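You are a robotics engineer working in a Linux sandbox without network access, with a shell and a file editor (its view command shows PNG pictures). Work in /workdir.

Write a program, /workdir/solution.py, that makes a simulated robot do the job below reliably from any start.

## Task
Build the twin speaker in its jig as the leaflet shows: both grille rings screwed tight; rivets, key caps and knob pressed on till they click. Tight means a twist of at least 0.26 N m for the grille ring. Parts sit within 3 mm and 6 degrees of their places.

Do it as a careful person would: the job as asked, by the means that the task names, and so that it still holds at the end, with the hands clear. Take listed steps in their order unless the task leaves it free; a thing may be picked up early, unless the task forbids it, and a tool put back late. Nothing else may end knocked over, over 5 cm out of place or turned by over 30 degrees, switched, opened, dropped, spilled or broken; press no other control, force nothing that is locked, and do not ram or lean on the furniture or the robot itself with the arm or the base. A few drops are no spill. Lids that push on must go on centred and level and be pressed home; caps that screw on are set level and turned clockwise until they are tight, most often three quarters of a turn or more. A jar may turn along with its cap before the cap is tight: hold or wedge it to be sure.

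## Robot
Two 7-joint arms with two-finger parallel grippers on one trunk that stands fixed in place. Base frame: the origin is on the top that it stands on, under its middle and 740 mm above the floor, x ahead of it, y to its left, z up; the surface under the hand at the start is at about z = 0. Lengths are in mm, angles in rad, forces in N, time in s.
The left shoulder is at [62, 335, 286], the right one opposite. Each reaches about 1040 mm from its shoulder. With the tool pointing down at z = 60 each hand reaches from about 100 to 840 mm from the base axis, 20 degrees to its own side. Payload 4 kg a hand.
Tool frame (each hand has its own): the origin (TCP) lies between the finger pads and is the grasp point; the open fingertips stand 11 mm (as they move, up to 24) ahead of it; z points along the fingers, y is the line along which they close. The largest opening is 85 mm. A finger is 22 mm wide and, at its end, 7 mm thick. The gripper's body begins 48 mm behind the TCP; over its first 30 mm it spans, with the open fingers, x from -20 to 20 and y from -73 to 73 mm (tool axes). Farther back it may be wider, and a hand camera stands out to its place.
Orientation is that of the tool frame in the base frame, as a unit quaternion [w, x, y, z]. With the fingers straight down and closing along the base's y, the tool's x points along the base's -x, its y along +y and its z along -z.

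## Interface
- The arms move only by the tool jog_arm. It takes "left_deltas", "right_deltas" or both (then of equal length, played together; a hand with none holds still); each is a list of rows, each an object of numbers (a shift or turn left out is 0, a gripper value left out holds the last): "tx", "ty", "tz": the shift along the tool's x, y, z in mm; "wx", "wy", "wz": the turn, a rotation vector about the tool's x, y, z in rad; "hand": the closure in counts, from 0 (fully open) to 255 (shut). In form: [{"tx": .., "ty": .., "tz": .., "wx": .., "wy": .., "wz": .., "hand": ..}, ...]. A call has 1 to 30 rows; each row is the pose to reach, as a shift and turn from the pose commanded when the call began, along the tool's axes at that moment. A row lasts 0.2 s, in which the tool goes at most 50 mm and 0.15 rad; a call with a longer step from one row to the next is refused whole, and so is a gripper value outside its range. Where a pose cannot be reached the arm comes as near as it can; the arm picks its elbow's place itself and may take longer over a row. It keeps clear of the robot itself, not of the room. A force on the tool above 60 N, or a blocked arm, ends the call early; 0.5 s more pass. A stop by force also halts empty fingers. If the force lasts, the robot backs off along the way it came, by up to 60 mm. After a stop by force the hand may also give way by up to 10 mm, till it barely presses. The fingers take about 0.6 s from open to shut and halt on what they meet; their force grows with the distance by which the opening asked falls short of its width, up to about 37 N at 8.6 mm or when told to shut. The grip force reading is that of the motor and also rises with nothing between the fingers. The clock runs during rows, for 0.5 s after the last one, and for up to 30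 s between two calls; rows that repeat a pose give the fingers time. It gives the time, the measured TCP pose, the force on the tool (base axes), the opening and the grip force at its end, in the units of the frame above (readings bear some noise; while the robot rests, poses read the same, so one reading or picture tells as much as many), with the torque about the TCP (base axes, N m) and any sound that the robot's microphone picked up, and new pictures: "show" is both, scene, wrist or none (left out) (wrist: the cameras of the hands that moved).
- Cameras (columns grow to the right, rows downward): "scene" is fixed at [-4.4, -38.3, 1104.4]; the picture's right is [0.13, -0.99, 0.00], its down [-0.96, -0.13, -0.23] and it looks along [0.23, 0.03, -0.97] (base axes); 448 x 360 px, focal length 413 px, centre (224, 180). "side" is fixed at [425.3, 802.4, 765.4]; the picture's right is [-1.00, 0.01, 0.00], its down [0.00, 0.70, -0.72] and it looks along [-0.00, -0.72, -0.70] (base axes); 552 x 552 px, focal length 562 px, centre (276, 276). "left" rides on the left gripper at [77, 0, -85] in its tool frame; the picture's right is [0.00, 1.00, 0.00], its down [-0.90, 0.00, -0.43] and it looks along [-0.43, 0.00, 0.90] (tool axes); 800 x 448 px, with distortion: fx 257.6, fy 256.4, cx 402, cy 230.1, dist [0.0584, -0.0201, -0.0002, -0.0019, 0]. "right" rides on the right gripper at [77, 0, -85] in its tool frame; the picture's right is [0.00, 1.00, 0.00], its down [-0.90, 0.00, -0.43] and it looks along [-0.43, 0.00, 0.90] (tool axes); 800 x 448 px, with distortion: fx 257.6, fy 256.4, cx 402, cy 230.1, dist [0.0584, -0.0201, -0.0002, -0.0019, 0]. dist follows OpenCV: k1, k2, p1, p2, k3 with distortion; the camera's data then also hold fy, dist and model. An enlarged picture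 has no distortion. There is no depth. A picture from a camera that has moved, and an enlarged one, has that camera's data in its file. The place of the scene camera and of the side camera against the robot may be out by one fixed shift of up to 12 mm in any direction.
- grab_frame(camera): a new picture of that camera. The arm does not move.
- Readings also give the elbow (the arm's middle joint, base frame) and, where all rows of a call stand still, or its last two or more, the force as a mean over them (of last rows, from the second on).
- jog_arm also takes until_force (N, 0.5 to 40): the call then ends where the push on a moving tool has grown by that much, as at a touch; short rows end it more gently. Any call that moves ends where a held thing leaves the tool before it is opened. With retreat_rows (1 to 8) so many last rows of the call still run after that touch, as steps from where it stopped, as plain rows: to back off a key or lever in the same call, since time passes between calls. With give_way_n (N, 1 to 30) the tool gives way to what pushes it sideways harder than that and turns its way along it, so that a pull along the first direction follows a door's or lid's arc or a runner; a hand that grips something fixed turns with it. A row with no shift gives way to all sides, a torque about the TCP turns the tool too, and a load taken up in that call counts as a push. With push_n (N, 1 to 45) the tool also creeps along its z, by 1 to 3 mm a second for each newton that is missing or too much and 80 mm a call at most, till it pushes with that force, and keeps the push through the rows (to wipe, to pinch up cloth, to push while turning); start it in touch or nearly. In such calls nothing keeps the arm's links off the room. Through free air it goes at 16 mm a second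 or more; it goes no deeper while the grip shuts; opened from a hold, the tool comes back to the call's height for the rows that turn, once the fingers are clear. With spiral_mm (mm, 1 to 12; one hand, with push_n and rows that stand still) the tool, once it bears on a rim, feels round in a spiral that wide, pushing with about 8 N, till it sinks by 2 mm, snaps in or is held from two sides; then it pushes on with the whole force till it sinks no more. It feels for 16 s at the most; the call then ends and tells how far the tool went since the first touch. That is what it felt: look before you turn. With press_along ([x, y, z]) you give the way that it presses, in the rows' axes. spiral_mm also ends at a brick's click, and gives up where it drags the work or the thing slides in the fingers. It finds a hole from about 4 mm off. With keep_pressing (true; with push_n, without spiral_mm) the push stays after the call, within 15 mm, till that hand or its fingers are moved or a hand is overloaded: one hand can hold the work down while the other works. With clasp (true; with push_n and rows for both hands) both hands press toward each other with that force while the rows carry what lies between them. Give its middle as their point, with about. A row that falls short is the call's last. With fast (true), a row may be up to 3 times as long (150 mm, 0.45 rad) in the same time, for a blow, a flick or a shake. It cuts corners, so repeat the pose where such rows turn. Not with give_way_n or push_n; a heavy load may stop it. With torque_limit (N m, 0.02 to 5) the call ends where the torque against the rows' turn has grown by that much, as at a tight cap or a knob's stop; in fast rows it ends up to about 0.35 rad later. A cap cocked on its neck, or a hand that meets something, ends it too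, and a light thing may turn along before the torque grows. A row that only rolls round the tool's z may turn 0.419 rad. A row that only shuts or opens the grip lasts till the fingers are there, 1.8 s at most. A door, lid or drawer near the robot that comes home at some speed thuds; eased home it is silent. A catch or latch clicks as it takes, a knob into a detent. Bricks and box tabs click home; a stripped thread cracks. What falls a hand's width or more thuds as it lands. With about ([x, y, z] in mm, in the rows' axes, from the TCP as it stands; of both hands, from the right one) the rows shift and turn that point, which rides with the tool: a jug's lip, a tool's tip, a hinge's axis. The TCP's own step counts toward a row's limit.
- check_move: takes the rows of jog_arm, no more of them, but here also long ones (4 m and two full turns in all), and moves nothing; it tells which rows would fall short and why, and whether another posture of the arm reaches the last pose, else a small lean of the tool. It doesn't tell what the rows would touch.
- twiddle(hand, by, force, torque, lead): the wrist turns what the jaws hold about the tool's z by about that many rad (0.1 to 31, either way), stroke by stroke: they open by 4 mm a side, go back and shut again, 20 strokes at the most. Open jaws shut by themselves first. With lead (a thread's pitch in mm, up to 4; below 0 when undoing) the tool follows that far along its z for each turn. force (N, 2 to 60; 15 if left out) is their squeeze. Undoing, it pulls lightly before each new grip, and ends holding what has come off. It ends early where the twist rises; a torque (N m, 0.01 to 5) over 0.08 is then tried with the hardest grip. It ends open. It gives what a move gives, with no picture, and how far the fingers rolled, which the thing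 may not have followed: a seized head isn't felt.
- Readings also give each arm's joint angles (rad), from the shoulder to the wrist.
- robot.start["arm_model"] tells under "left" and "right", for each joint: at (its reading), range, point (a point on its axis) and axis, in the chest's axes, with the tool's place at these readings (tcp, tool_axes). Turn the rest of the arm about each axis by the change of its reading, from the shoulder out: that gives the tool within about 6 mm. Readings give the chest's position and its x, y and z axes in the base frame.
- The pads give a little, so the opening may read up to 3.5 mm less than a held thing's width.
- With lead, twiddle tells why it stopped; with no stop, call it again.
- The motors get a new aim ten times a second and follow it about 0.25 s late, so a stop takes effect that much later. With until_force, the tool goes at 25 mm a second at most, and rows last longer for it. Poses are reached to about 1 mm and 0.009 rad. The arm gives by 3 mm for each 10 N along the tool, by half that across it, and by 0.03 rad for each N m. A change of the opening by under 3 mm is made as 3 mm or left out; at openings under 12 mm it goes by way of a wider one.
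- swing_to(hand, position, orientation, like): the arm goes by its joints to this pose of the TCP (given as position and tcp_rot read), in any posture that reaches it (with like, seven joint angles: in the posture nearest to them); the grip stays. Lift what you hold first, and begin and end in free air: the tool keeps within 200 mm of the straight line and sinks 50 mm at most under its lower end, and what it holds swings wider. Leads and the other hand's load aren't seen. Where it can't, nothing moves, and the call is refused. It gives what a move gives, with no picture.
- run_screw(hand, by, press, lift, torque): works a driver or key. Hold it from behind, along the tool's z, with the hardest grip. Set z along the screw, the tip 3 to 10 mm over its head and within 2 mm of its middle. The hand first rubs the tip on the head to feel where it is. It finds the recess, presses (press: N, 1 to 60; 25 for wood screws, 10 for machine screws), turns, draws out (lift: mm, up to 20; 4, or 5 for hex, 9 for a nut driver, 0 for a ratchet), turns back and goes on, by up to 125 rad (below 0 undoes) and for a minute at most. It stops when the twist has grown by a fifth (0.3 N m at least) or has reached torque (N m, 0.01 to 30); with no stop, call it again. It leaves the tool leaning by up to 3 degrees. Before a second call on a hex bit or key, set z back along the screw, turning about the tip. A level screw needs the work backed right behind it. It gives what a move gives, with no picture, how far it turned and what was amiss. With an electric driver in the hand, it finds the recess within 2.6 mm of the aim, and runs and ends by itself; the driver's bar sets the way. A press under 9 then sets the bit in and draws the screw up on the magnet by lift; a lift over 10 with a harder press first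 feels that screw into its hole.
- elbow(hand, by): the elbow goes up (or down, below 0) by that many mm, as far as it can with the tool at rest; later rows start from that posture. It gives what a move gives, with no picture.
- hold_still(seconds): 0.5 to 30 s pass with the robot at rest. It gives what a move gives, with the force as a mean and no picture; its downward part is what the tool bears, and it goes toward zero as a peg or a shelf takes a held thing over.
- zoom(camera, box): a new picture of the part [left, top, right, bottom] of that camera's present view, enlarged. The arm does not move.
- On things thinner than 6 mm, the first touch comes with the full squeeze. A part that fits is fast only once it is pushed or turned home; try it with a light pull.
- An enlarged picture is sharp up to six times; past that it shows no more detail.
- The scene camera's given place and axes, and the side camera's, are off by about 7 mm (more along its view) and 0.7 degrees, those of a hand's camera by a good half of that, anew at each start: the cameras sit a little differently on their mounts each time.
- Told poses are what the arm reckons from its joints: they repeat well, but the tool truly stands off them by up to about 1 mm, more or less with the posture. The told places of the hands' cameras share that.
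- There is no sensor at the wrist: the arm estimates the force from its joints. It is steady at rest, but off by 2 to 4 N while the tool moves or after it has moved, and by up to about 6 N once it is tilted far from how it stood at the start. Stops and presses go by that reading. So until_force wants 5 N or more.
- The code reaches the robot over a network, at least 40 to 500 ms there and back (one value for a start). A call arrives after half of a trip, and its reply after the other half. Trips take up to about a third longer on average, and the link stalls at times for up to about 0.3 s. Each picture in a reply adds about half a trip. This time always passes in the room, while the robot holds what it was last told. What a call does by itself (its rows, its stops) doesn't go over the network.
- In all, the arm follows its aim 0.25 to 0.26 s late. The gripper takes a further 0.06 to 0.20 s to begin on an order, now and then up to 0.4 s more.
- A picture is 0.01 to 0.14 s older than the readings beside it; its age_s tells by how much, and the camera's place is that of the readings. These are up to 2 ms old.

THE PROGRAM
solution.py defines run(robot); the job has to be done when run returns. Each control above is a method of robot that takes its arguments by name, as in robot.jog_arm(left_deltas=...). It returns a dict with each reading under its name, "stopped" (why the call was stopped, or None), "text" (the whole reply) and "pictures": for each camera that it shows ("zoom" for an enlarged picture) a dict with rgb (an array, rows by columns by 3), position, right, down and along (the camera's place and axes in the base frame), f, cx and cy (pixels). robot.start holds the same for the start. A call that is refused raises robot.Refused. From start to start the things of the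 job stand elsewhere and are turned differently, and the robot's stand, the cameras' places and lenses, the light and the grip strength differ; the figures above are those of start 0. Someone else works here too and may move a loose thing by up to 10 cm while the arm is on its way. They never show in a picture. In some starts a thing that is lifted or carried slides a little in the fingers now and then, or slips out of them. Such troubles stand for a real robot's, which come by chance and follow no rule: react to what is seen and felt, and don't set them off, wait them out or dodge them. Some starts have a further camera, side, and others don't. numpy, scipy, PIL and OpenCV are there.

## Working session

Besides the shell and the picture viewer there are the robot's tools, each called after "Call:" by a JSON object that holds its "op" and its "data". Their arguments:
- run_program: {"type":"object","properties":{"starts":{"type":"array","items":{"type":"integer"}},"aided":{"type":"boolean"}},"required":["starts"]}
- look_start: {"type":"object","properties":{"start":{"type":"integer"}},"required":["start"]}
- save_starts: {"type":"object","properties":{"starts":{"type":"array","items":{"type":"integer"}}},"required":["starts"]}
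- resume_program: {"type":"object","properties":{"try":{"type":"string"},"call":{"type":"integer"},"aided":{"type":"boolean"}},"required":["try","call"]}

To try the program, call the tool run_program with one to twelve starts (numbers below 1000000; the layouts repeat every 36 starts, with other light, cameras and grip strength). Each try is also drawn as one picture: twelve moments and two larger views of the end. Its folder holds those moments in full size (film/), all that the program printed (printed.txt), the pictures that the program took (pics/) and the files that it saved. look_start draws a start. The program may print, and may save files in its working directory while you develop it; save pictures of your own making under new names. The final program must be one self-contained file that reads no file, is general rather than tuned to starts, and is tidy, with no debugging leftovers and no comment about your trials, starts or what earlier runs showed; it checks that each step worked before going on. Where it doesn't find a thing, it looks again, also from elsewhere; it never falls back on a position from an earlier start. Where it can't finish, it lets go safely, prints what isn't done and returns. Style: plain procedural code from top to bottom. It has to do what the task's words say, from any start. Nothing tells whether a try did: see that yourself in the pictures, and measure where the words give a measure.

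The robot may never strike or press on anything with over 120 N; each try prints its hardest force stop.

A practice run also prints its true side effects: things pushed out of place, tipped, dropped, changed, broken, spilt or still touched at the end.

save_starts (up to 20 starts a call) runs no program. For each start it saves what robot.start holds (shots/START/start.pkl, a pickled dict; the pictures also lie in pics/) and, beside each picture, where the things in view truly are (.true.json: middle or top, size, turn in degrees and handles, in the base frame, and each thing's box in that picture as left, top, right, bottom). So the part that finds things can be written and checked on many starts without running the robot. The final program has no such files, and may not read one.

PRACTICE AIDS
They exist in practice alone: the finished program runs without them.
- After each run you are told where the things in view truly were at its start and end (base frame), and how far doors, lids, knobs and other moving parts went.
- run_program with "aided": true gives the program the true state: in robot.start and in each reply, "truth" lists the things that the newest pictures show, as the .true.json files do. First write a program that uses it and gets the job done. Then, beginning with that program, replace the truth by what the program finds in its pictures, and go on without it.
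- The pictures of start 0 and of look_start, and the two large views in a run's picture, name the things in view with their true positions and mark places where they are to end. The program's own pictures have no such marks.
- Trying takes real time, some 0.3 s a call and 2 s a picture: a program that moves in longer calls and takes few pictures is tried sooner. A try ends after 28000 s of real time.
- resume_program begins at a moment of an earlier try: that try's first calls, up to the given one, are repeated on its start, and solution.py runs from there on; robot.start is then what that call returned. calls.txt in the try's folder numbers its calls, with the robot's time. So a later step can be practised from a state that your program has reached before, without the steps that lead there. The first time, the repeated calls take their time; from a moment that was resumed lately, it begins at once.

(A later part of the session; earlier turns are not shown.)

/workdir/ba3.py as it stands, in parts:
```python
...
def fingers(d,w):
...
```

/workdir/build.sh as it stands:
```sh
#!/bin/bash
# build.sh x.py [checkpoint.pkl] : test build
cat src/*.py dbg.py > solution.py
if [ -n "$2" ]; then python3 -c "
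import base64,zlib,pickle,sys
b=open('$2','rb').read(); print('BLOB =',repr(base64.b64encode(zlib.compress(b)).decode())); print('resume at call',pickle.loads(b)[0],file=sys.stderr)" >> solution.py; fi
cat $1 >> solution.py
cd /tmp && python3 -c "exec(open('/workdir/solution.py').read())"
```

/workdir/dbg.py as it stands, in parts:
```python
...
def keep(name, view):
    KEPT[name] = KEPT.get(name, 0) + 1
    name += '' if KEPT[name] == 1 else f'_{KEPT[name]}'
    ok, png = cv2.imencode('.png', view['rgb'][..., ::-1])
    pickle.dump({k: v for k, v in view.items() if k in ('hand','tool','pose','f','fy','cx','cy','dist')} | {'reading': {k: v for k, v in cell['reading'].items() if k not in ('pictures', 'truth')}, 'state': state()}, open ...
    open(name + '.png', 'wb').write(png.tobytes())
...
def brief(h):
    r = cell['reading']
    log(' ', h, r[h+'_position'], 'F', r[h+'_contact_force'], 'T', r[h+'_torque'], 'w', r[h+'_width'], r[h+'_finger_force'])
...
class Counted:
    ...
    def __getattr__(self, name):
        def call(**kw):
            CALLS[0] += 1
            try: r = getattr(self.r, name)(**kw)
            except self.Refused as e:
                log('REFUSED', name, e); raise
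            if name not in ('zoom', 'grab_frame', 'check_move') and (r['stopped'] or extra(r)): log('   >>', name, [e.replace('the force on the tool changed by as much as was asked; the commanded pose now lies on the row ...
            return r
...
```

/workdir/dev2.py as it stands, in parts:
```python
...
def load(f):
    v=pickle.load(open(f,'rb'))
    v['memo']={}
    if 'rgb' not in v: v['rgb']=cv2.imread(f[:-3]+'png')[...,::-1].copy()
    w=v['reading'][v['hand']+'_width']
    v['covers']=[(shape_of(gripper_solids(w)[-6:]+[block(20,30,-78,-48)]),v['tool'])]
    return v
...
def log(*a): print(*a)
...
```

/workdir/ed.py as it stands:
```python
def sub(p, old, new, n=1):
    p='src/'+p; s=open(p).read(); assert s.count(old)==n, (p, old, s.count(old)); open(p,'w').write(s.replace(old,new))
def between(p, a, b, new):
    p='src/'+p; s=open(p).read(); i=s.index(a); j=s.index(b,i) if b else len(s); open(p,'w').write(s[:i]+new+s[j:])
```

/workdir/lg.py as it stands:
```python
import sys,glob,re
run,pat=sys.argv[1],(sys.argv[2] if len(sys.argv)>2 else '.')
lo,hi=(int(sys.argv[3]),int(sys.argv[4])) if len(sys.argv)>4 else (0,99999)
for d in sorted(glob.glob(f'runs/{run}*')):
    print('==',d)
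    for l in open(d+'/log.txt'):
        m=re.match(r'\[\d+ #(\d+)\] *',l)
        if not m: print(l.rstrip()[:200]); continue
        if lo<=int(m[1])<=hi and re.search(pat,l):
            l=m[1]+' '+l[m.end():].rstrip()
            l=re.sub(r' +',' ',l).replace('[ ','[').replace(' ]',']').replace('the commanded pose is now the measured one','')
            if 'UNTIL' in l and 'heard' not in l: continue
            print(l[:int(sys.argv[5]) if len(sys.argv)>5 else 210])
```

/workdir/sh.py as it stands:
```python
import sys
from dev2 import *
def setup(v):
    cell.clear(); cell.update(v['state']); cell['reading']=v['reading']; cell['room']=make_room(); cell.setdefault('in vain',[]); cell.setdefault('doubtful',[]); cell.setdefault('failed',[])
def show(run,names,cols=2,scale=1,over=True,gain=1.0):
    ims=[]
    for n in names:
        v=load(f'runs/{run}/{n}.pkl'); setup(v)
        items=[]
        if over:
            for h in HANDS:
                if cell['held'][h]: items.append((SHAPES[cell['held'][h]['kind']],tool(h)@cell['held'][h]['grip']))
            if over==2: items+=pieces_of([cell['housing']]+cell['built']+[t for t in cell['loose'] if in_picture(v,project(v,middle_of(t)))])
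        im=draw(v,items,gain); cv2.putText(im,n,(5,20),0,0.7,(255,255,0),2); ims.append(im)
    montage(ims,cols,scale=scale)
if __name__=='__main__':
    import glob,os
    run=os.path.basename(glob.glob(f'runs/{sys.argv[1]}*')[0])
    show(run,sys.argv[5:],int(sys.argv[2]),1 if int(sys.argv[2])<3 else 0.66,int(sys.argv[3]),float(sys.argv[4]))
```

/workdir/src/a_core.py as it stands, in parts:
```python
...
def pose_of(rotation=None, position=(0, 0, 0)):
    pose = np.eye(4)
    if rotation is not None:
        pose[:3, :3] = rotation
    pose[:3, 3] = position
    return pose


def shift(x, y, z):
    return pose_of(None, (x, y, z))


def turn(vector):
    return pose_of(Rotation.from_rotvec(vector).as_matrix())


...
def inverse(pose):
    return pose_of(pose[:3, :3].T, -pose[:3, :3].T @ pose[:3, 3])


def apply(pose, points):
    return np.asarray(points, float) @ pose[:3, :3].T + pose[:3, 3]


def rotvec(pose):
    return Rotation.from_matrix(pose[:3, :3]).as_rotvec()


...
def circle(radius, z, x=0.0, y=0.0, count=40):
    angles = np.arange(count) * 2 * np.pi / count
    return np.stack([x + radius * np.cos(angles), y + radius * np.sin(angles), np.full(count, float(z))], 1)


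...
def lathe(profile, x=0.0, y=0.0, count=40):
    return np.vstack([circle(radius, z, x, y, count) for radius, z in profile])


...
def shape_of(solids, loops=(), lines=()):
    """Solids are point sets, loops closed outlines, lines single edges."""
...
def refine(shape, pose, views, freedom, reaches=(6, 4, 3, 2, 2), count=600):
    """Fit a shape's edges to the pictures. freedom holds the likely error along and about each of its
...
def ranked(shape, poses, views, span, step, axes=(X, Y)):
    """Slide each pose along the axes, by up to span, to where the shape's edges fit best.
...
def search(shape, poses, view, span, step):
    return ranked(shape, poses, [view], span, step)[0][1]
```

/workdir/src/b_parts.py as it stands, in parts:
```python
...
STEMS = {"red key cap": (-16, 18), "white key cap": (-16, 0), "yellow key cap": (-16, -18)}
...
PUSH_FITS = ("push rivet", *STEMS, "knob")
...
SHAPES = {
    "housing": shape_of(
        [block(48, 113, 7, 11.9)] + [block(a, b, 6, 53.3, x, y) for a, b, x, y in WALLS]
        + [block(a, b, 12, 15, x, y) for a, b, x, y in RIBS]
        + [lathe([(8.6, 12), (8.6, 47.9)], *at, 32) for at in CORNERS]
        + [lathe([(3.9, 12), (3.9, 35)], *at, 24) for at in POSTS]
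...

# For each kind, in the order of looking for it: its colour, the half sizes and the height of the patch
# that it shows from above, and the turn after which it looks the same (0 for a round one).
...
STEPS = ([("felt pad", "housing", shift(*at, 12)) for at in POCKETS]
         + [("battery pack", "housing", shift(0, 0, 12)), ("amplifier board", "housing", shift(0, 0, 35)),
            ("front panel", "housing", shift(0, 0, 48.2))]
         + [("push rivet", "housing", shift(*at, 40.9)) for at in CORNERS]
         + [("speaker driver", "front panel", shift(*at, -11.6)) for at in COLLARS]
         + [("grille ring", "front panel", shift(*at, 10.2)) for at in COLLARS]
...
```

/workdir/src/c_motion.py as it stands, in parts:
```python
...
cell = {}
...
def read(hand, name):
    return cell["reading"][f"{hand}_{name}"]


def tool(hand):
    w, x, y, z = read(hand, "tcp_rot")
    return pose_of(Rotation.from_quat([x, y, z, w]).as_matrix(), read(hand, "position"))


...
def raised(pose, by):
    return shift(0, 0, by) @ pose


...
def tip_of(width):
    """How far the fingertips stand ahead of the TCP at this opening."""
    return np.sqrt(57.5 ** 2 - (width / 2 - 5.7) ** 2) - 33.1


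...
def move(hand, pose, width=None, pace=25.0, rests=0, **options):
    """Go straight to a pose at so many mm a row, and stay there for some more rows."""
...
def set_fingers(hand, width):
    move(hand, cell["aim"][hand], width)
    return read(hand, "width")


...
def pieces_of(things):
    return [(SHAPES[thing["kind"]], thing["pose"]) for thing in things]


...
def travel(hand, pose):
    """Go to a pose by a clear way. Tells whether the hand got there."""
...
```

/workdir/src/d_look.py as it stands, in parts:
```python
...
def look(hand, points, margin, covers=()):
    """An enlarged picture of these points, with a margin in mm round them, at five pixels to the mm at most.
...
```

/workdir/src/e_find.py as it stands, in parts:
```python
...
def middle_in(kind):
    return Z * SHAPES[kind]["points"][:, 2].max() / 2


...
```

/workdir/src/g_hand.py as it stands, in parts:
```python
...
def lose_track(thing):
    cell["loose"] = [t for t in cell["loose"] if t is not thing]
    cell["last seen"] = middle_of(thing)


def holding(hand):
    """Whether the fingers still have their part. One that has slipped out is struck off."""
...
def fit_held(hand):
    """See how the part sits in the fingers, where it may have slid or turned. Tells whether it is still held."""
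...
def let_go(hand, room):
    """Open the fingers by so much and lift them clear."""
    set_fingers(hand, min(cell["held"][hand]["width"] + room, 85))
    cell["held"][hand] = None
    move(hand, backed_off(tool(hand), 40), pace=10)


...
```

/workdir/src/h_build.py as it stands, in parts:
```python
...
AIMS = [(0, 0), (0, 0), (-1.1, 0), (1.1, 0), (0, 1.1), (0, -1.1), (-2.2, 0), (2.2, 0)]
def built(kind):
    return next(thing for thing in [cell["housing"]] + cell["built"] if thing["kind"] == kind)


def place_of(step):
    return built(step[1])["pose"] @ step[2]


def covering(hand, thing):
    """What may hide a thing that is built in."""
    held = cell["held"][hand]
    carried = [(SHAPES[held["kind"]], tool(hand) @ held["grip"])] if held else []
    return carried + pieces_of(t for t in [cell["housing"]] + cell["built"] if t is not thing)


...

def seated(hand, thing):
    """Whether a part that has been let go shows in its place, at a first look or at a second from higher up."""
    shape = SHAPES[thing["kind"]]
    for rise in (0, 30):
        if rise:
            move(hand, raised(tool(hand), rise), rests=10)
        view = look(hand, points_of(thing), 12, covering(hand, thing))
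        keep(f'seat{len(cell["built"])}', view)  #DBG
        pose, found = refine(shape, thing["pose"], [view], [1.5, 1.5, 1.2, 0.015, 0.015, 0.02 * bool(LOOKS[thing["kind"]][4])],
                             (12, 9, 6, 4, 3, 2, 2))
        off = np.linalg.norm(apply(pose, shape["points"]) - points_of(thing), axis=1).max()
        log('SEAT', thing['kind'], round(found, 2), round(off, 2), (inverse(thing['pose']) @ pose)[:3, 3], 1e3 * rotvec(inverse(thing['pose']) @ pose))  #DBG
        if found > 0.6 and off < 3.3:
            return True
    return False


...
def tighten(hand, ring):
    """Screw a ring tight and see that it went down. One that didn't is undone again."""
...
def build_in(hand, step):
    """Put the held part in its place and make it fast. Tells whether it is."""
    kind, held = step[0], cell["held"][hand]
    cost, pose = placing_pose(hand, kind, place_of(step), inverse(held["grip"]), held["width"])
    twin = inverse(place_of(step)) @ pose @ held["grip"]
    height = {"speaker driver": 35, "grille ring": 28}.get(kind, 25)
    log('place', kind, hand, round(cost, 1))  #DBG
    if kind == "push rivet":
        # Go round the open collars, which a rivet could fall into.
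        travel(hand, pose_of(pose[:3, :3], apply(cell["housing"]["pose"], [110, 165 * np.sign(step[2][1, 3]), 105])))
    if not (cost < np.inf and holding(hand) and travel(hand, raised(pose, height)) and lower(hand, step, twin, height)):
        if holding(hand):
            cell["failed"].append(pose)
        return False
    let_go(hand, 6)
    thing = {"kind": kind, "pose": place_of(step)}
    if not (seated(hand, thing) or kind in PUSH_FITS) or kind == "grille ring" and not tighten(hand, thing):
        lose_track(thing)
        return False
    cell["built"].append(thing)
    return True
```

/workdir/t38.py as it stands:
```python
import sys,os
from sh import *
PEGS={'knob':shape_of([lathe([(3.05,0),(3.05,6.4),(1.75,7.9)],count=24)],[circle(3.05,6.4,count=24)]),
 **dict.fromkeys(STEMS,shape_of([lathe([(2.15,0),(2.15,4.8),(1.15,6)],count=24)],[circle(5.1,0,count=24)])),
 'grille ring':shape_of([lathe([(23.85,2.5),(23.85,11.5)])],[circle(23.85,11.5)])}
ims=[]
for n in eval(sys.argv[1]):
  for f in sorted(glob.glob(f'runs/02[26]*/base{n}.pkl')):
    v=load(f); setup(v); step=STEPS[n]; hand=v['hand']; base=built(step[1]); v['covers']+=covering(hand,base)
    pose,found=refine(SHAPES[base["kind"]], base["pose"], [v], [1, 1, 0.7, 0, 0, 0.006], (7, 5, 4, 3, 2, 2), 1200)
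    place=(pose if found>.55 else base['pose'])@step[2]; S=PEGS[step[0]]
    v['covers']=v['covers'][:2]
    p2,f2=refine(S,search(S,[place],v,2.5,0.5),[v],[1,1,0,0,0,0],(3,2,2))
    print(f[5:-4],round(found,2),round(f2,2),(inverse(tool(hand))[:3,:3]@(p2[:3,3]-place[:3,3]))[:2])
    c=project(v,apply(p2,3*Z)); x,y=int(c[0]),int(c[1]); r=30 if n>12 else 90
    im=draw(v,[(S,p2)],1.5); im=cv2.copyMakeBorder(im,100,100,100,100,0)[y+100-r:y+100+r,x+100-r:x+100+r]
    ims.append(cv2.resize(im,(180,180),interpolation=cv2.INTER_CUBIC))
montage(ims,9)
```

View /workdir/v/a.png

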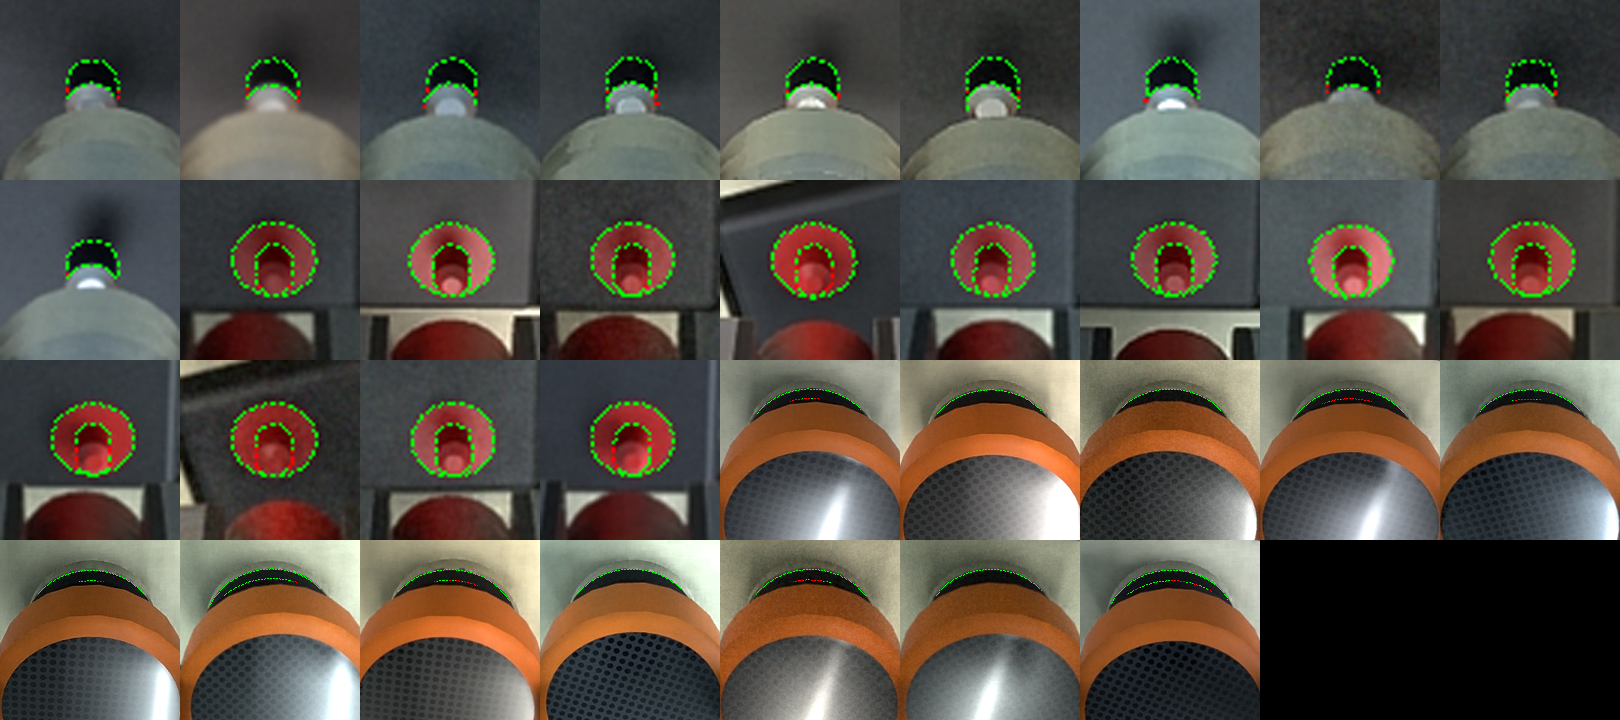

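```bash
cd /workdir && python3 lg.py 026_start16 'locate|SEAT|place' 534 640 150 | head -24;  sed -i "s#runs/02\[26\]\*/base{n}.pkl#runs/{sys.argv[2]}/base{n}*.pkl#" t38.py; python3 t38.py 12, 026_start16; python3 sh.py 026_start16 3 2 1.3 base12 seat9 seat10 held12 base12_5 seat12
```

```text
== runs/026_start16
535 locate front panel 0.95 [0.38 0.14 -0.19] -6.1 [259.83 90.79 48.]
540 SEAT speaker driver 0.98 0.84 [0.28 -0.58 0.5] [-2.78 -1.78 0.]
549 place speaker driver right 7.5
554 locate front panel 0.99 [0.38 -0.03 0.12] 2.2 [260.21 90.75 48.12]
559 SEAT speaker driver 0.96 0.67 [0.44 0.26 0.4] [1.99 -1.45 0.]
567 place grille ring right 10.3
572 locate front panel 0.98 [-0.71 -0.13 -0.28] 0.2 [259.5 90.63 47.84]
577 SEAT grille ring 1.0 0.52 [-0.48 0.17 0.04] [2.47 0.56 -0.]
582 SEAT grille ring 1.0 1.38 [-0.84 -0.89 0.55] [1.74 0.38 0.]
607 place grille ring right 5.9
612 locate front panel 0.73 [0.38 -0.61 -0.01] 2.8 [259.87 90.01 47.83]
617 locate front panel 0.94 [0.24 0.09 -0.06] 4.9 [260.11 90.1 47.77]
622 locate front panel 0.95 [0.09 -0. 0.02] 5.8 [260.2 90.09 47.79]
627 locate front panel 0.99 [-0.01 0.12 0.28] 4.3 [260.19 90.22 48.07]
632 locate front panel 0.97 [-0.06 -0.33 0.38] 2.0 [260.14 89.89 48.45]
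637 SEAT grille ring 0.99 0.38 [0.03 0.07 -0.31] [0.8 -1.74 -0.]
026_start16/base12 0.73 1.0 [-0.77  2.26]
026_start16/base12_2 0.94 0.71 [-0.45  1.99]
026_start16/base12_3 0.95 0.73 [-0.53  1.61]
026_start16/base12_4 0.99 0.74 [-0.41  1.46]
026_start16/base12_5 0.97 0.74 [-0.13  0.87]
```

View /workdir/v/a.png

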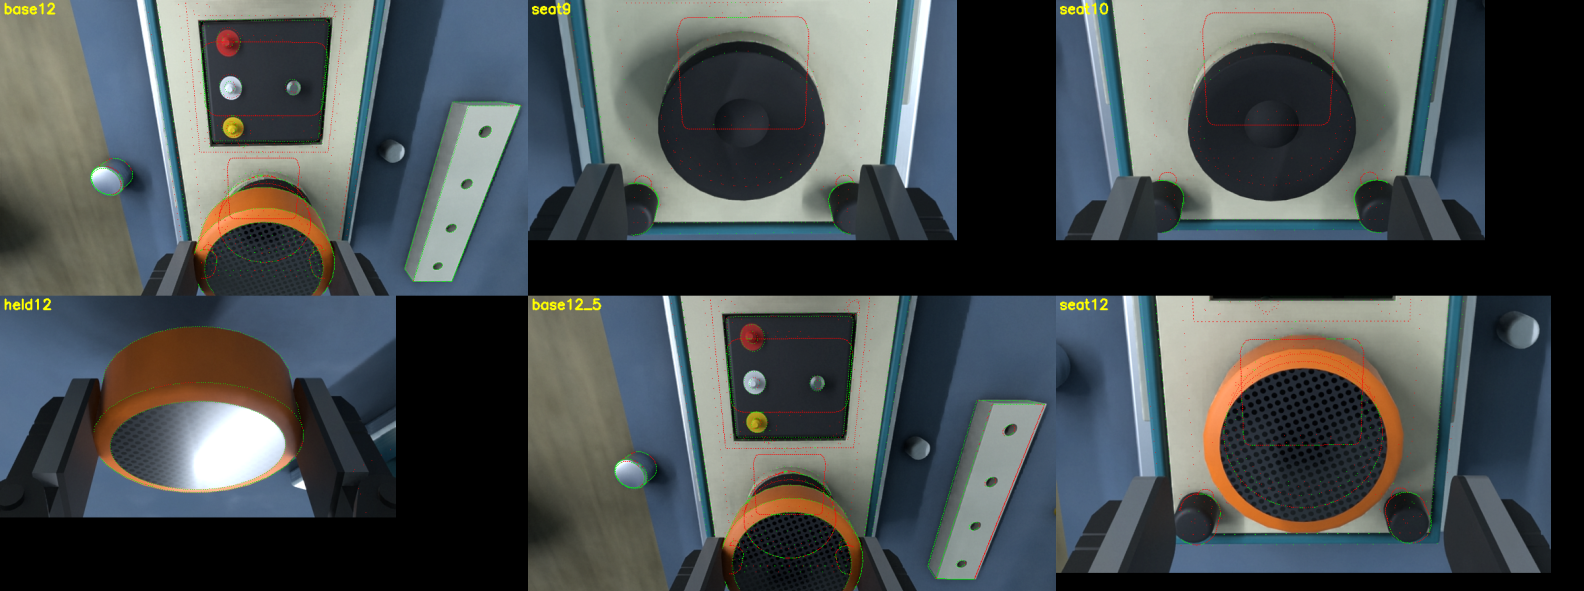

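```bash
cd /workdir && python3 - <<'E'
from ed import *
sub('b_parts.py','''# For each kind, in the order of looking''','''# What a part has to slip over, as it stands out of the part's place.
PEGS = {"knob": shape_of([lathe([(3.05, 0), (3.05, 6.4), (1.75, 7.9)], count=24)], [circle(3.05, 6.4, count=24)]),
        "grille ring": shape_of([lathe([(23.85, 2.5), (23.85, 11.5)])], [circle(23.85, 11.5)]),
        **dict.fromkeys(STEMS, shape_of([lathe([(2.15, 0), (2.15, 4.8), (1.15, 6)], count=24)], [circle(5.1, 0, count=24)]))}

# For each kind, in the order of looking''')
between('h_build.py','def covering(hand, thing):','def seated(hand, thing):','''def covering(thing):
    """What may hide a thing that is built in."""
    return pieces_of(t for t in [cell["housing"]] + cell["built"] if t is not thing)


def locate(hand, step):
    """See afresh, past the held part, where its place is. All that is built goes with the thing that it goes on."""
    kind, base = step[0], built(step[1])
    shape = SHAPES[base["kind"]]
    view = look(hand, [place_of(step)[:3, 3], apply(tool(hand), [60, 0, 40])], 45, [(SHAPES[kind], tool(hand) @ cell["held"][hand]["grip"])])
    keep(f'base{len(cell["built"])}', view)  #DBG
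    views = [dict(view, covers=view["covers"] + covering(base))]
    turned = [base["pose"] @ turn(Z * yaw) for yaw in np.arange(-4, 5) * 0.007]
    fits = [refine(shape, start, views, [1, 1, 0.7, 0, 0, 0.006], reaches, 1200) for start, reaches in
            ((base["pose"], (7, 5, 4, 3, 2, 2)), (ranked(shape, turned, views, 2.4, 0.4)[0][1], (3, 2, 2)))]
    pose, found = max(fits, key=lambda fit: fit[1])
    log('locate', base['kind'], [round(f[1], 2) for f in fits], (inverse(base['pose']) @ pose)[:3, 3], round(1e3 * rotvec(inverse(base['pose']) @ pose)[2], 1), pose[:3, 3])  #DBG
    if found > 0.55:
        change = pose @ inverse(base["pose"])
        for thing in [cell["housing"]] + cell["built"]:
            thing["pose"] = change @ thing["pose"]
    if kind in PEGS:
        place, found = refine(PEGS[kind], search(PEGS[kind], [place_of(step)], view, 2.5, 0.5), [view], [1, 1, 0, 0, 0, 0], (3, 2, 2))
        log('peg', round(found, 2), place[:3, 3] - place_of(step)[:3, 3])  #DBG
        if found > 0.68:
            return place
    return place_of(step)


def lower(hand, step, twin, height):
    """Bring the part down on its place, and give that place. While it lands too high, lift it, look again
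    and try beside that. None where it won't go down."""
    cell["heard"] = ""
    for aim in AIMS:
        if not fit_held(hand):
            return None
        place = locate(hand, step)
        goal = place @ twin @ inverse(cell["held"][hand]["grip"]) @ shift(*aim, 0)
        if not move(hand, raised(goal, height - 9), pace=5, until_force=9)["stopped"]:
            move(hand, raised(goal, -6), pace=1.2, until_force=6)
        log('touch', step[0], aim, (inverse(goal) @ tool(hand))[:3, 3], 1e3 * rotvec(inverse(goal) @ tool(hand))); brief(hand)  #DBG
        if not holding(hand):
            return None
        if tool(hand)[2, 3] - goal[2, 3] < 4:
            return place
        move(hand, raised(tool(hand), goal[2, 3] + height - tool(hand)[2, 3]), pace=5)
    return None


def push(hand, forces):
    """Push with one force after another till a part clicks. Tells whether one has."""
    for force in forces:
        if "snap" not in cell["heard"]:
            move(hand, cell["aim"][hand], rests=7, push_n=force)
            log('push', force); brief(hand)  #DBG
    return "snap" in cell["heard"]


def press_on_top(hand, thing):
    """Press a part home with the tips of the shut fingers. Tells whether it clicks."""
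    set_fingers(hand, 0)
    top = apply(thing["pose"], 2 * middle_in(thing["kind"]))
    goal = pose_of(tool(hand)[:3, :3], top + tip_of(0) * Z)
    move(hand, raised(goal, 12), pace=5, until_force=9)
    move(hand, raised(goal, -3), pace=1.2, until_force=6)
    log('on top', (inverse(goal) @ tool(hand))[:3, 3])  #DBG
    clicked = push(hand, (14, 20, 27, 35))
    move(hand, raised(tool(hand), 30), pace=10)
    set_fingers(hand, 40)
    return clicked


''')
sub('h_build.py','covering(hand, thing))','covering(thing))')
between('h_build.py','    if not (cost < np.inf and holding(hand) and travel(hand, raised(pose, height))','    cell["built"].append(thing)','''    place = lower(hand, step, twin, height) if cost < np.inf and holding(hand) and travel(hand, raised(pose, height)) else None
    if place is None:
        if holding(hand):
            cell["failed"].append(pose)
        return False
    thing = {"kind": kind, "pose": place}
    clicked = kind in PUSH_FITS and push(hand, (12, 18))
    let_go(hand, 6)
    if kind in PUSH_FITS:
        fast = clicked or seated(hand, thing) and press_on_top(hand, thing)
        seated(hand, thing)  #DBG
    else:
        fast = seated(hand, thing) and (kind != "grille ring" or tighten(hand, thing))
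    if not fast:
        lose_track(thing)
        return False
''')
sub('h_build.py','''{"speaker driver": 35, "grille ring": 28}''','''{"speaker driver": 35, "grille ring": 32, "knob": 30}''')
E
python3 - <<'E'
import sys; sys.argv=['x']
from sh import *
import dev2
for run,n in [('026_start16',12),('026_start11',11),('026_start13',16),('026_start13',13),('022_start65',16),('026_start14',16),('026_start14',5),('026_start14',4),('026_start14',3)]:
    v=load(f'runs/{run}/base{n}.pkl'); setup(v); h=v['hand']
    dev2.look=lambda hand,p,m,c: dict(v,covers=v['covers']+c); dev2.keep=lambda *a:0
    t0=time.time(); locate(h,STEPS[n]); print(run,n,round(time.time()-t0,1))
E
```

```text
locate front panel [np.float64(0.73), np.float64(0.98)] [ 0.2  -1.08 -0.16] 21.0 [259.69  89.55  47.67]
peg 1.0 [ 1.29 -0.38  0.  ]
026_start16 12 0.3
locate front panel [np.float64(0.34), np.float64(0.95)] [-1.21  0.19  0.04] 0.8 [308.74  89.2   47.76]
peg 0.85 [0.75 0.28 0.  ]
026_start11 11 0.2
locate amplifier board [np.float64(0.78), np.float64(0.76)] [0.03 0.66 0.23] 0.5 [260.63 -58.66  35.57]
peg 0.9 [-0.58 -1.81  0.  ]
026_start13 16 0.3
locate amplifier board [np.float64(0.59), np.float64(0.81)] [-1.72 -0.26  0.04] -12.1 [258.81 -60.1   34.66]
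peg 0.89 [-0.12 -0.08  0.  ]
026_start13 13 0.3
locate amplifier board [np.float64(0.22), np.float64(0.83)] [-1.66  1.32 -0.1 ] -0.2 [307.42  -8.49  35.46]
peg 1.0 [-0.26 -0.84  0.  ]
022_start65 16 0.3
locate amplifier board [np.float64(0.45), np.float64(0.82)] [0.89 2.02 0.02] -20.5 [310.41  -8.73  35.  ]
peg 0.92 [-0.14 -1.09  0.  ]
026_start14 16 0.2
locate housing [np.float64(1.0), np.float64(0.99)] [ 0.21 -0.01  0.11] -0.8 [310.37  -9.92  -0.16]
026_start14 5 0.2
locate housing [np.float64(0.75), np.float64(0.76)] [ 0.19 -0.05 -0.  ] -0.6 [310.16  -9.9   -0.26]
026_start14 4 0.2
locate housing [np.float64(0.88), np.float64(0.88)] [ 0.02  0.07 -0.15] 0.6 [309.96  -9.85  -0.26]
026_start14 3 0.2
```

```bash
cd /workdir && python3 - <<'E'
from ed import *
sub('h_build.py','''    move(hand, raised(goal, -3), pace=1.2, until_force=6)
    log('on top', (inverse(goal) @ tool(hand))[:3, 3])  #DBG
    clicked = push(hand, (14, 20, 27, 35))''','''    clicked = move(hand, raised(goal, -5), pace=1.2, until_force=6)["stopped"] and push(hand, (14, 20, 27, 35))
    log('on top', (inverse(goal) @ tool(hand))[:3, 3])  #DBG''')
sub('h_build.py','fast = clicked or seated(hand, thing) and press_on_top(hand, thing)','fast = clicked or press_on_top(hand, thing)')
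s=open('dbg.py').read().replace("log('REFUSED', name, e); raise","CALLS[0] -= 1; log('REFUSED', name, e); raise"); open('dbg.py','w').write(s)
E
cat > x5.py <<'E'
_push, _seated = push, seated
def push(hand, forces):
    return _push(hand, forces) if len(forces) > 2 else "snap" in cell["heard"]
FAKE = [0]
def seated(hand, thing):
    ok = _seated(hand, thing)
    if thing['kind'] == 'grille ring':
        FAKE[0] += 1
        if FAKE[0] == 2: log('FAKE not seated'); return False
    return ok
E
./build.sh x5.py
```

```text
(no output)
```

Call:
{"op": "run_program", "data": {"starts": [19,20]}}

```text
start 19: the program ran to its end; ended at 1450 s after 584 calls; force stops 0; side effects: none; picture: runs/028_start19/film.png
truly, at the start (base frame, mm): battery pack middle [299.0, 404.0, 10.0], turned -102.0 degrees; felt pad middle [195.0, 349.0, 8.0], turned 158.0 degrees; felt pad middle [265.0, 513.0, 8.0], turned 91.0 degrees; amplifier board middle [468.0, 204.0, 15.0], turned 172.0 degrees; front panel middle [549.0, 417.0, 7.0], turned 172.0 degrees; speaker driver middle [177.0, -129.0, 17.0], turned -74.0 degrees; speaker driver middle [594.0, -208.0, 17.0], turned 116.0 degrees; grille ring middle [276.0, -144.0, 10.0], turned -158.0 degrees; grille ring middle [427.0, -399.0, 10.0], turned -125.0 degrees; push rivet middle [386.0, -131.0, 12.0], turned 50.0 degrees; push rivet middle [238.0, -205.0, 12.0], turned 61.0 degrees; push rivet middle [481.0, -78.0, 12.0], turned -162.0 degrees; push rivet middle [414.0, -103.0, 12.0], turned 141.0 degrees; red key cap middle [493.0, 60.0, 6.0], turned -1.0 degrees; white key cap middle [536.0, -170.0, 6.0], turned -142.0 degrees; yellow key cap middle [432.0, 109.0, 6.0], turned 103.0 degrees
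truly, at the end (base frame, mm): battery pack middle [310.0, 90.0, 22.0], turned 90.0 degrees; felt pad middle [311.0, 22.0, 20.0], turned -89.0 degrees; felt pad middle [310.0, 159.0, 20.0], turned -90.0 degrees; amplifier board middle [310.0, 91.0, 50.0], turned -90.0 degrees; front panel middle [310.0, 90.0, 55.0], turned 90.0 degrees; speaker driver middle [311.0, 24.0, 53.0], turned 78.0 degrees; speaker driver middle [309.0, 156.0, 53.0], turned 27.0 degrees; grille ring middle [309.0, 156.0, 64.0], turned -9.0 degrees; grille ring middle [310.0, 24.0, 64.0], turned 147.0 degrees; push rivet middle [274.0, 191.0, 53.0], turned -31.0 degrees; push rivet middle [347.0, -10.0, 53.0], turned -15.0 degrees; push rivet middle [275.0, -11.0, 53.0], turned 146.0 degrees; push rivet middle [346.0, 192.0, 53.0], turned 86.0 degrees; red key cap middle [294.0, 109.0, 62.0], turned -92.0 degrees; white key cap middle [294.0, 91.0, 62.0], turned -35.0 degrees; yellow key cap middle [295.0, 73.0, 62.0], turned 134.0 degrees
The speaker is built.

start 20: the program ran to its end; ended at 2138 s after 797 calls; force stops 0; side effects: none; picture: runs/028_start20/film.png
truly, at the start (base frame, mm): battery pack middle [258.0, 307.0, 10.0], turned 132.0 degrees; felt pad middle [377.0, 171.0, 8.0], turned 156.0 degrees; felt pad middle [452.0, 104.0, 8.0], turned -72.0 degrees; amplifier board middle [437.0, -9.0, 15.0], turned -84.0 degrees; front panel middle [517.0, 345.0, 7.0], turned -124.0 degrees; speaker driver middle [399.0, -179.0, 17.0], turned 177.0 degrees; speaker driver middle [190.0, -140.0, 17.0], turned 173.0 degrees; grille ring middle [241.0, -488.0, 10.0], turned -101.0 degrees; grille ring middle [360.0, -441.0, 10.0], turned -17.0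 degrees; push rivet middle [477.0, 173.0, 12.0], turned -65.0 degrees; push rivet middle [455.0, -283.0, 12.0], turned 130.0 degrees; push rivet middle [253.0, -362.0, 12.0], turned -39.0 degrees; push rivet middle [484.0, -195.0, 12.0], turned -166.0 degrees; red key cap middle [325.0, -234.0, 6.0], turned -119.0 degrees; white key cap middle [402.0, -93.0, 6.0], turned 123.0 degrees; yellow key cap middle [442.0, -435.0, 6.0], turned -39.0 degrees
truly, at the end (base frame, mm): battery pack middle [310.0, -60.0, 22.0], turned 90.0 degrees; felt pad middle [310.0, -128.0, 20.0], turned -90.0 degrees; felt pad middle [310.0, 8.0, 20.0], turned -90.0 degrees; amplifier board middle [310.0, -60.0, 50.0], turned -90.0 degrees; front panel middle [310.0, -60.0, 55.0], turned -90.0 degrees; speaker driver middle [399.0, -179.0, 17.0], turned 177.0 degrees; speaker driver middle [190.0, -140.0, 17.0], turned 173.0 degrees; grille ring middle [241.0, -488.0, 10.0], turned -101.0 degrees; grille ring middle [360.0, -441.0, 10.0], turned -17.0 degrees; push rivet middle [275.0, 41.0, 53.0], turned 94.0 degrees; push rivet middle [347.0, 41.0, 53.0], turned 65.0 degrees; push rivet middle [253.0, -362.0, 12.0], turned -39.0 degrees; push rivet middle [451.0, 92.0, 7.0], turned -120.0 degrees; red key cap middle [325.0, -234.0, 6.0], turned -119.0 degrees; white key cap middle [402.0, -93.0, 6.0], turned 123.0 degrees; yellow key cap middle [442.0, -435.0, 6.0], turned -39.0 degrees
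Not built in: push rivet, push rivet, speaker driver, speaker driver, grille ring, grille ring, red key cap, white key cap, yellow key cap, knob
```

```bash
cd /workdir && python3 lg.py 028_start19 'on top|heard|push [0-9]|FAKE|twiddle|SEAT gr|PLAN gr|find again|peg' 0 2000 150 | tr '\n' ';' | cut -c1-3200; echo; python3 lg.py 028_start20 'PLAN|LOST|find again|no grasp|no way|left the|set down|look[12]|on top|heard' 200 2000 150 | head -90
```

```text
== runs/028_start19;222 >> jog_arm ['heard: snap'] {'heard': 'snap'};222 push 14;222 on top [-0.04 0.1 0.03];262 >> jog_arm ['heard: snap'] {'heard': 'snap'};262 push 14;262 on top [-0.16 -0.27 0.4];303 push 14;304 >> jog_arm ['heard: snap'] {'heard': 'snap'};304 push 20;304 on top [0.32 0.17 0.84];346 >> jog_arm ['heard: snap'] {'heard': 'snap'};346 push 14;346 on top [0.15 -0.03 0.69];391 PLAN grille ring ('left', 10.7, array([0., -0., -1.]), 70, []);404 peg 0.94 [-0.19 -0.19 0.];409 SEAT grille ring 0.99 0.54 [0.01 0.46 -0.21] [-0.7 -1.56 0.];411 >> twiddle ['fingers rolled: 9.634', 'strokes: 6', 'stopped: the twist at the wrist rose to the torque asked for'] {'fingers rolled': 9.634, 'stro;414 SEAT grille ring 1.0 1.0 [-0.32 -0.94 -0.08] [-1.05 -1.44 0.];414 FAKE not seated;416 >> twiddle ['fingers rolled: -11.537', 'strokes: 5', 'stopped: it has come off its thread and is still held'] {'fingers rolled': -11.537, 'strokes;418 find again grille ring [311.69 156.3 25.] 130;432 PLAN grille ring ('right', 24.9, array([-0., -0., -1.]), 70, []);445 peg 0.86 [0.08 -0.58 0.];450 SEAT grille ring 1.0 0.99 [0.35 0.88 -0.21] [2.55 -0.36 0.];452 >> twiddle ['fingers rolled: 9.372', 'strokes: 5', 'stopped: the twist at the wrist rose to the torque asked for'] {'fingers rolled': 9.372, 'stro;455 SEAT grille ring 0.99 1.38 [1.27 -0.26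 -0.28] [2.37 1.32 -0.];455 PLAN grille ring ('right', 9.0, array([0., 0., -1.]), 70, []);468 peg 0.65 [1.06 0.08 0.];473 SEAT grille ring 0.99 0.32 [-0.17 0.11 0.18] [-1.27 -0.52 -0.];475 >> twiddle ['fingers rolled: 9.529', 'strokes: 5', 'stopped: the twist at the wrist rose to the torque asked for'] {'fingers rolled': 9.529, 'stro;478 SEAT grille ring 1.0 1.49 [-1.43 0.21 0.18] [1.82 -1.56 -0.];492 peg 0.91 [-0. -0.04 0.];500 >> jog_arm ['heard: snap'] {'heard': 'snap'};500 push 14;500 on top [0.24 -0.57 0.33];518 peg 0.85 [0.04 0.04 0.];526 >> jog_arm ['heard: snap'] {'heard': 'snap'};526 push 14;526 on top [0.74 0.2 0.83];544 peg 0.95 [-0.09 0.91 0.];552 >> jog_arm ['heard: snap'] {'heard': 'snap'};552 push 14;552 on top [0.9 0.26 1.01];570 peg 0.67 [-0.18 -0.34 0.];578 push 14;579 >> jog_arm ['heard: snap'] {'heard': 'snap'};579 push 20;579 on top [0.59 -0.78 1.2];

== runs/028_start20
204 look1 push rivet 0.96 [-0.17 -1.53 0.] 0.0
206 look2 push rivet 0.9 [0.29 -0.2 -0.32] [477.41 172.09 22.68]
242 >> jog_arm ['heard: snap'] {'heard': 'snap'}
242 on top [0.24 -0.1 0.12]
245 PLAN push rivet ('left', 16.9, array([0., -0., 1.]), 18, ['hand_over'])
249 look1 push rivet 0.91 [0.24 0.74 0.] 0.0
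251 look2 push rivet 0.82 [-0.05 0.2 -0.37] [483.34 -194.33 22.63]
320 set down [449.99 -5.61 0.] [0.26 -0.05 0.67]
322 find again push rivet [450. -5.6 25.] 130
336 PLAN push rivet ('right', 13.1, array([-0., -0., -1.]), 26, [])
339 look1 push rivet 1.0 [-0.01 -0.01 0.] 0.0
341 look2 push rivet 0.89 [-0.06 0.01 -0.82] [449.32 -5.78 -0.82]
394 set down [449.98 -7.73 0.] [-0.27 0.31 0.62]
396 find again push rivet [450. -7.73 25.] 130
410 PLAN push rivet ('right', 14.1, array([-0., -0., -1.]), 26, [])
413 look1 push rivet 1.0 [0.06 0. 0.] 0.0
415 look2 push rivet 0.89 [0.26 -0.28 -0.72] [450.6 -7.66 -0.72]
467 set down [449.94 -7.49 0.01] [0.13 0.08 0.82]
469 find again push rivet [450. -7.5 25.] 130
483 PLAN push rivet ('right', 2.9, array([-0., -0., -1.]), 26, ['spot'])
486 look1 push rivet 1.0 [-0.36 0.12 0.] 0.0
488 look2 push rivet 0.0 [-0.02 0.01 -0.48] [449.34 -7.83 -0.48]
488 find again push rivet [449.36 -7.84 25.] 130
502 PLAN push rivet ('right', 3.5, array([1., -0., -0.]), 35.0, ['spot'])
505 look1 push rivet 0.99 [0.11 -0.45 -1.45] 0.01
507 look2 push rivet 0.99 [-0.14 0.08 -0.52] [497.84 -35.97 5.94]
516 set down [440.21 23.53 7.52] [0.23 -0.04 0.04]
518 find again push rivet [450. 17.5 25.] 130
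533 PLAN push rivet ('left', 3.8, array([1., -0., -0.]), 26, ['spot'])
538 look1 push rivet 0.99 [-0.55 1.42 -1.87] 0.0
540 look2 push rivet 0.92 [0.16 0.32 0.4] [439.35 25.1 6.17]
549 set down [440.11 123.35 7.95] [-0.13 -0.08 1.92]
551 find again push rivet [450. 117.5 25.] 130
565 PLAN push rivet ('left', 3.0, array([1., -0., -0.]), 26, ['spot'])
568 look1 push rivet 0.96 [-0.52 0.31 -1.08] 0.02
570 look2 push rivet 0.96 [0.09 0.16 0.47] [440.72 123.31 6.65]
579 set down [440.1 -1.65 7.1] [0.41 0.18 1.]
581 find again push rivet [450. -7.5 25.] 130
595 PLAN push rivet ('left', 3.5, array([1., -0., -0.]), 26, ['spot'])
599 look1 push rivet 0.98 [-0.4 0.36 -2.03] 0.01
601 look2 push rivet 0.88 [-0.09 -0.15 1.2] [440.67 -2.42 6.58]
610 set down [440.1 73.34 7.67] [0.42 0.03 1.35]
612 find again push rivet [450. 67.5 25.] 130
626 PLAN push rivet ('left', 3.8, array([1., -0., -0.]), 26, ['spot'])
629 look1 push rivet 0.99 [-0.63 0.28 -1.78] 0.01
631 look2 push rivet 0.9 [-0.09 -0.22 1.27] [440.37 72.49 7.05]
640 set down [440.02 -1.81 7.95] [0.07 -0.06 1.57]
642 find again push rivet [450. -7.5 25.] 130
656 PLAN push rivet ('left', 3.5, array([1., -0., -0.]), 26, ['spot'])
660 look1 push rivet 0.99 [-0.3 0.31 -1.5] 0.01
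662 look2 push rivet 0.95 [-0.21 -0.18 2.21] [440.43 -2.42 7.7]
671 set down [440. 73.17 7.65] [-0.24 0.01 1.1]
673 find again push rivet [450. 67.5 25.] 130
687 PLAN push rivet ('left', 3.5, array([1., -0., -0.]), 26, ['spot'])
690 look1 push rivet 0.98 [0.48 0.71 -1.45] 0.02
692 look2 push rivet 0.89 [-0.76 -0.67 1.62] [440.24 72.8 7.42]
701 set down [440. -1.83 7.68] [0.37 0.6 0.93]
703 find again push rivet [450. -7.5 25.] 130
717 PLAN push rivet ('left', 3.3, array([1., -0., -0.]), 26, ['spot'])
721 look1 push rivet 0.99 [-0.33 0.75 -1.86] 0.02
723 look2 push rivet 0.91 [-0.07 -0.07 0.65] [440.36 -2.26 6.25]
732 set down [440.04 73.24 7.44] [0.08 0.25 1.09]
734 find again push rivet [450. 67.5 25.] 130
748 PLAN push rivet ('left', 3.9, array([1., -0., -0.]), 26, ['spot'])
751 look1 push rivet 0.98 [-0.29 0.41 -2.05] 0.0
753 look2 push rivet 0.88 [0.05 0.08 0.91] [440.27 72.73 6.62]
762 set down [440.04 -1.77 8.04] [-0.13 -0.08 1.44]
764 find again push rivet [450. -7.5 25.] 130
778 PLAN push rivet ('left', 3.6, array([1., -0., -0.]), 26, ['spot'])
782 look1 push rivet 0.99 [-0.24 0.16 -1.51] 0.01
784 look2 push rivet 0.92 [0.14 0.66 0.31] [440.02 -1.42 6.02]
793 set down [439.98 98.13 7.68] [0.8 0.01 1.35]
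```

```bash
cd /workdir && python3 lg.py 028_start20 '.' 266 395 170 | grep -v " right \[" | head -52; python3 sh.py 028_start20 3 2 1.3 base6 base6_2 held6_2 base5 seat5 seat4
```

```text
== runs/028_start20
268 place push rivet right 8.8
275 held 0.84 [-0.63 -0.1 0.62] [1.49 2.32 -0.34]
276 locate housing [0.89, 1.0] [-0.24 1.64 0.02] 0.7 [309.91 -57.95 -0.27]
278 touch push rivet (0, 0) [0.15 0.89 -12.05] [0.16 0.97 0.32]
280 held 0.9 [-1.02 -0.12 1.06] [1.55 11.75 0.58]
281 locate housing [0.99, 1.0] [0.08 2.11 0.23] 5.6 [309.99 -55.85 -0.04]
283 touch push rivet (0, 0) [-0.11 0.17 -11.49] [0.38 0.4 -0.3]
285 held 0.82 [-0.61 -0.09 0.6] [1.56 -0.9 -0.13]
286 locate housing [0.99, 0.99] [0.1 0.05 0.29] -1.0 [310.09 -55.8 0.25]
288 touch push rivet (-1.1, 0) [-0.18 0.11 -11.33] [-2.2 0.92 -2.02]
290 held 0.87 [-0.62 -0.09 0.61] [1.96 0.56 -0.13]
291 locate housing [0.98, 0.98] [0.14 0.13 0.15] -1.2 [310.23 -55.67 0.4]
293 touch push rivet (1.1, 0) [0.15 0.36 -11.08] [1. 2.02 3.99]
295 held 0.85 [-0.51 -0.1 0.5] [1.24 -4.71 0.02]
296 locate housing [0.99, 0.99] [0.24 -0.04 0.06] -1.0 [310.47 -55.71 0.46]
298 touch push rivet (0, 1.1) [-0.32 -1.18 -11.22] [0.28 -3.25 -4.03]
300 held 0.89 [-0.91 -0.1 0.95] [1.47 9.34 -0.12]
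301 locate housing [0.99, 0.99] [0.12 0.12 -0.12] -0.3 [310.59 -55.59 0.34]
303 touch push rivet (0, -1.1) [0.28 -0.07 -11.01] [1.47 -3.59 -4.49]
305 held 0.83 [-0.61 -0.09 0.61] [2.71 -1.76 0.28]
306 locate housing [0.99, 0.99] [-0.39 -0.05 -0.03] -1.3 [310.2 -55.63 0.3]
308 touch push rivet (-2.2, 0) [0.14 -0.17 -11.17] [4.19 -3.48 4.6]
310 held 0.84 [-0.66 -0.11 0.67] [1.96 -0.62 0.01]
311 locate housing [0.99, 0.99] [0. 0.03 -0.22] 0.1 [310.2 -55.6 0.08]
313 touch push rivet (2.2, 0) [-0.12 -0.3 -11.38] [-3.03 2.79 -3.99]
318 held 0.9 [-0.66 -0.13 0.72] [0.65 -0.23 0.17]
320 set down [449.99 -5.61 0.] [0.26 -0.05 0.67]
322 find again push rivet [450. -5.6 25.] 130
329 strays [([449.0, -6.0, 12.0], 0.01, 0.92)]
336 strays [([449.0, -6.0, 11.0], 0.01, 0.78), ([449.0, -6.0, 11.0], 0.0, 0.78)]
336 PLAN push rivet ('right', 13.1, array([-0., -0., -1.]), 26, [])
339 look1 push rivet 1.0 [-0.01 -0.01 0.] 0.0
341 look2 push rivet 0.89 [-0.06 0.01 -0.82] [449.32 -5.78 -0.82]
344 place push rivet right 10.7
349 held 0.83 [-1.19 0.07 1.3] [-2.7 5.01 -0.29]
350 locate housing [0.88, 0.97] [0.39 -0.38 -0.15] -6.0 [310.59 -55.98 -0.07]
352 touch push rivet (0, 0) [0.4 -0.35 -11.82] [1.71 -3.89 0.6]
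354 held 0.83 [-1.08 0.07 1.17] [-2.51 2. -0.21]
355 locate housing [0.97, 0.97] [0.1 0.41 0.2] 3.1 [310.7 -55.57 0.12]
357 touch push rivet (0, 0) [-0.23 0.72 -11.73] [3.21 3.8 5.69]
359 held 0.8 [-0.91 0.08 0.95] [-2.86 -0.94 -0.56]
360 locate housing [0.97, 0.97] [-0.4 -0.14 -0.01] -0.5 [310.29 -55.71 0.11]
362 touch push rivet (-1.1, 0) [0.52 0.64 -11.58] [-6.81 -1.72 -5.28]
364 held 0.87 [-1.09 0.07 1.19] [-3.3 3.53 0.]
365 locate housing [0.97, 0.97] [0.07 -1.76 -0.11] 0.2 [310.35 -57.47 -0.]
367 touch push rivet (1.1, 0) [0.41 0.12 -11.86] [3.06 -4.85 5.65]
369 held 0.85 [-0.95 0.07 1.] [-3.38 -1.17 -0.14]
370 locate housing [1.0, 0.97] [0.19 0.19 0.11] 1.7 [310.55 -57.28 0.11]
372 touch push rivet (0, 1.1) [-0.24 -0.56 -11.68] [0.92 -1.82 -2.96]
374 held 0.84 [-0.92 0.07 0.97] [-3.5 -1.01 -0.53]
375 locate housing [0.97, 0.97] [-0.39 -0.02 -0.21] -1.0 [310.15 -57.3 -0.1]Traceback (most recent call last):
  File "/workdir/sh.py", line 19, in <module>
    show(run,sys.argv[5:],int(sys.argv[2]),1 if int(sys.argv[2])<3 else 0.66,int(sys.argv[3]),float(sys.argv[4]))
    ~~~~^^^^^^^^^^^^^^^^^^^^^^^^^^^^^^^^^^^^^^^^^^^^^^^^^^^^^^^^^^^^^^^^^^^^^^^^^^^^^^^^^^^^^^^^^^^^^^^^^^^^^^^^^
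  File "/workdir/sh.py", line 8, in show
    v=load(f'runs/{run}/{n}.pkl'); setup(v)
  File "/workdir/dev2.py", line 5, in load
    v=pickle.load(open(f,'rb'))
                  ~~~~^^^^^^^^
FileNotFoundError: [Errno 2] No such file or directory: 'runs/028_start20/base6_2.pkl'
```

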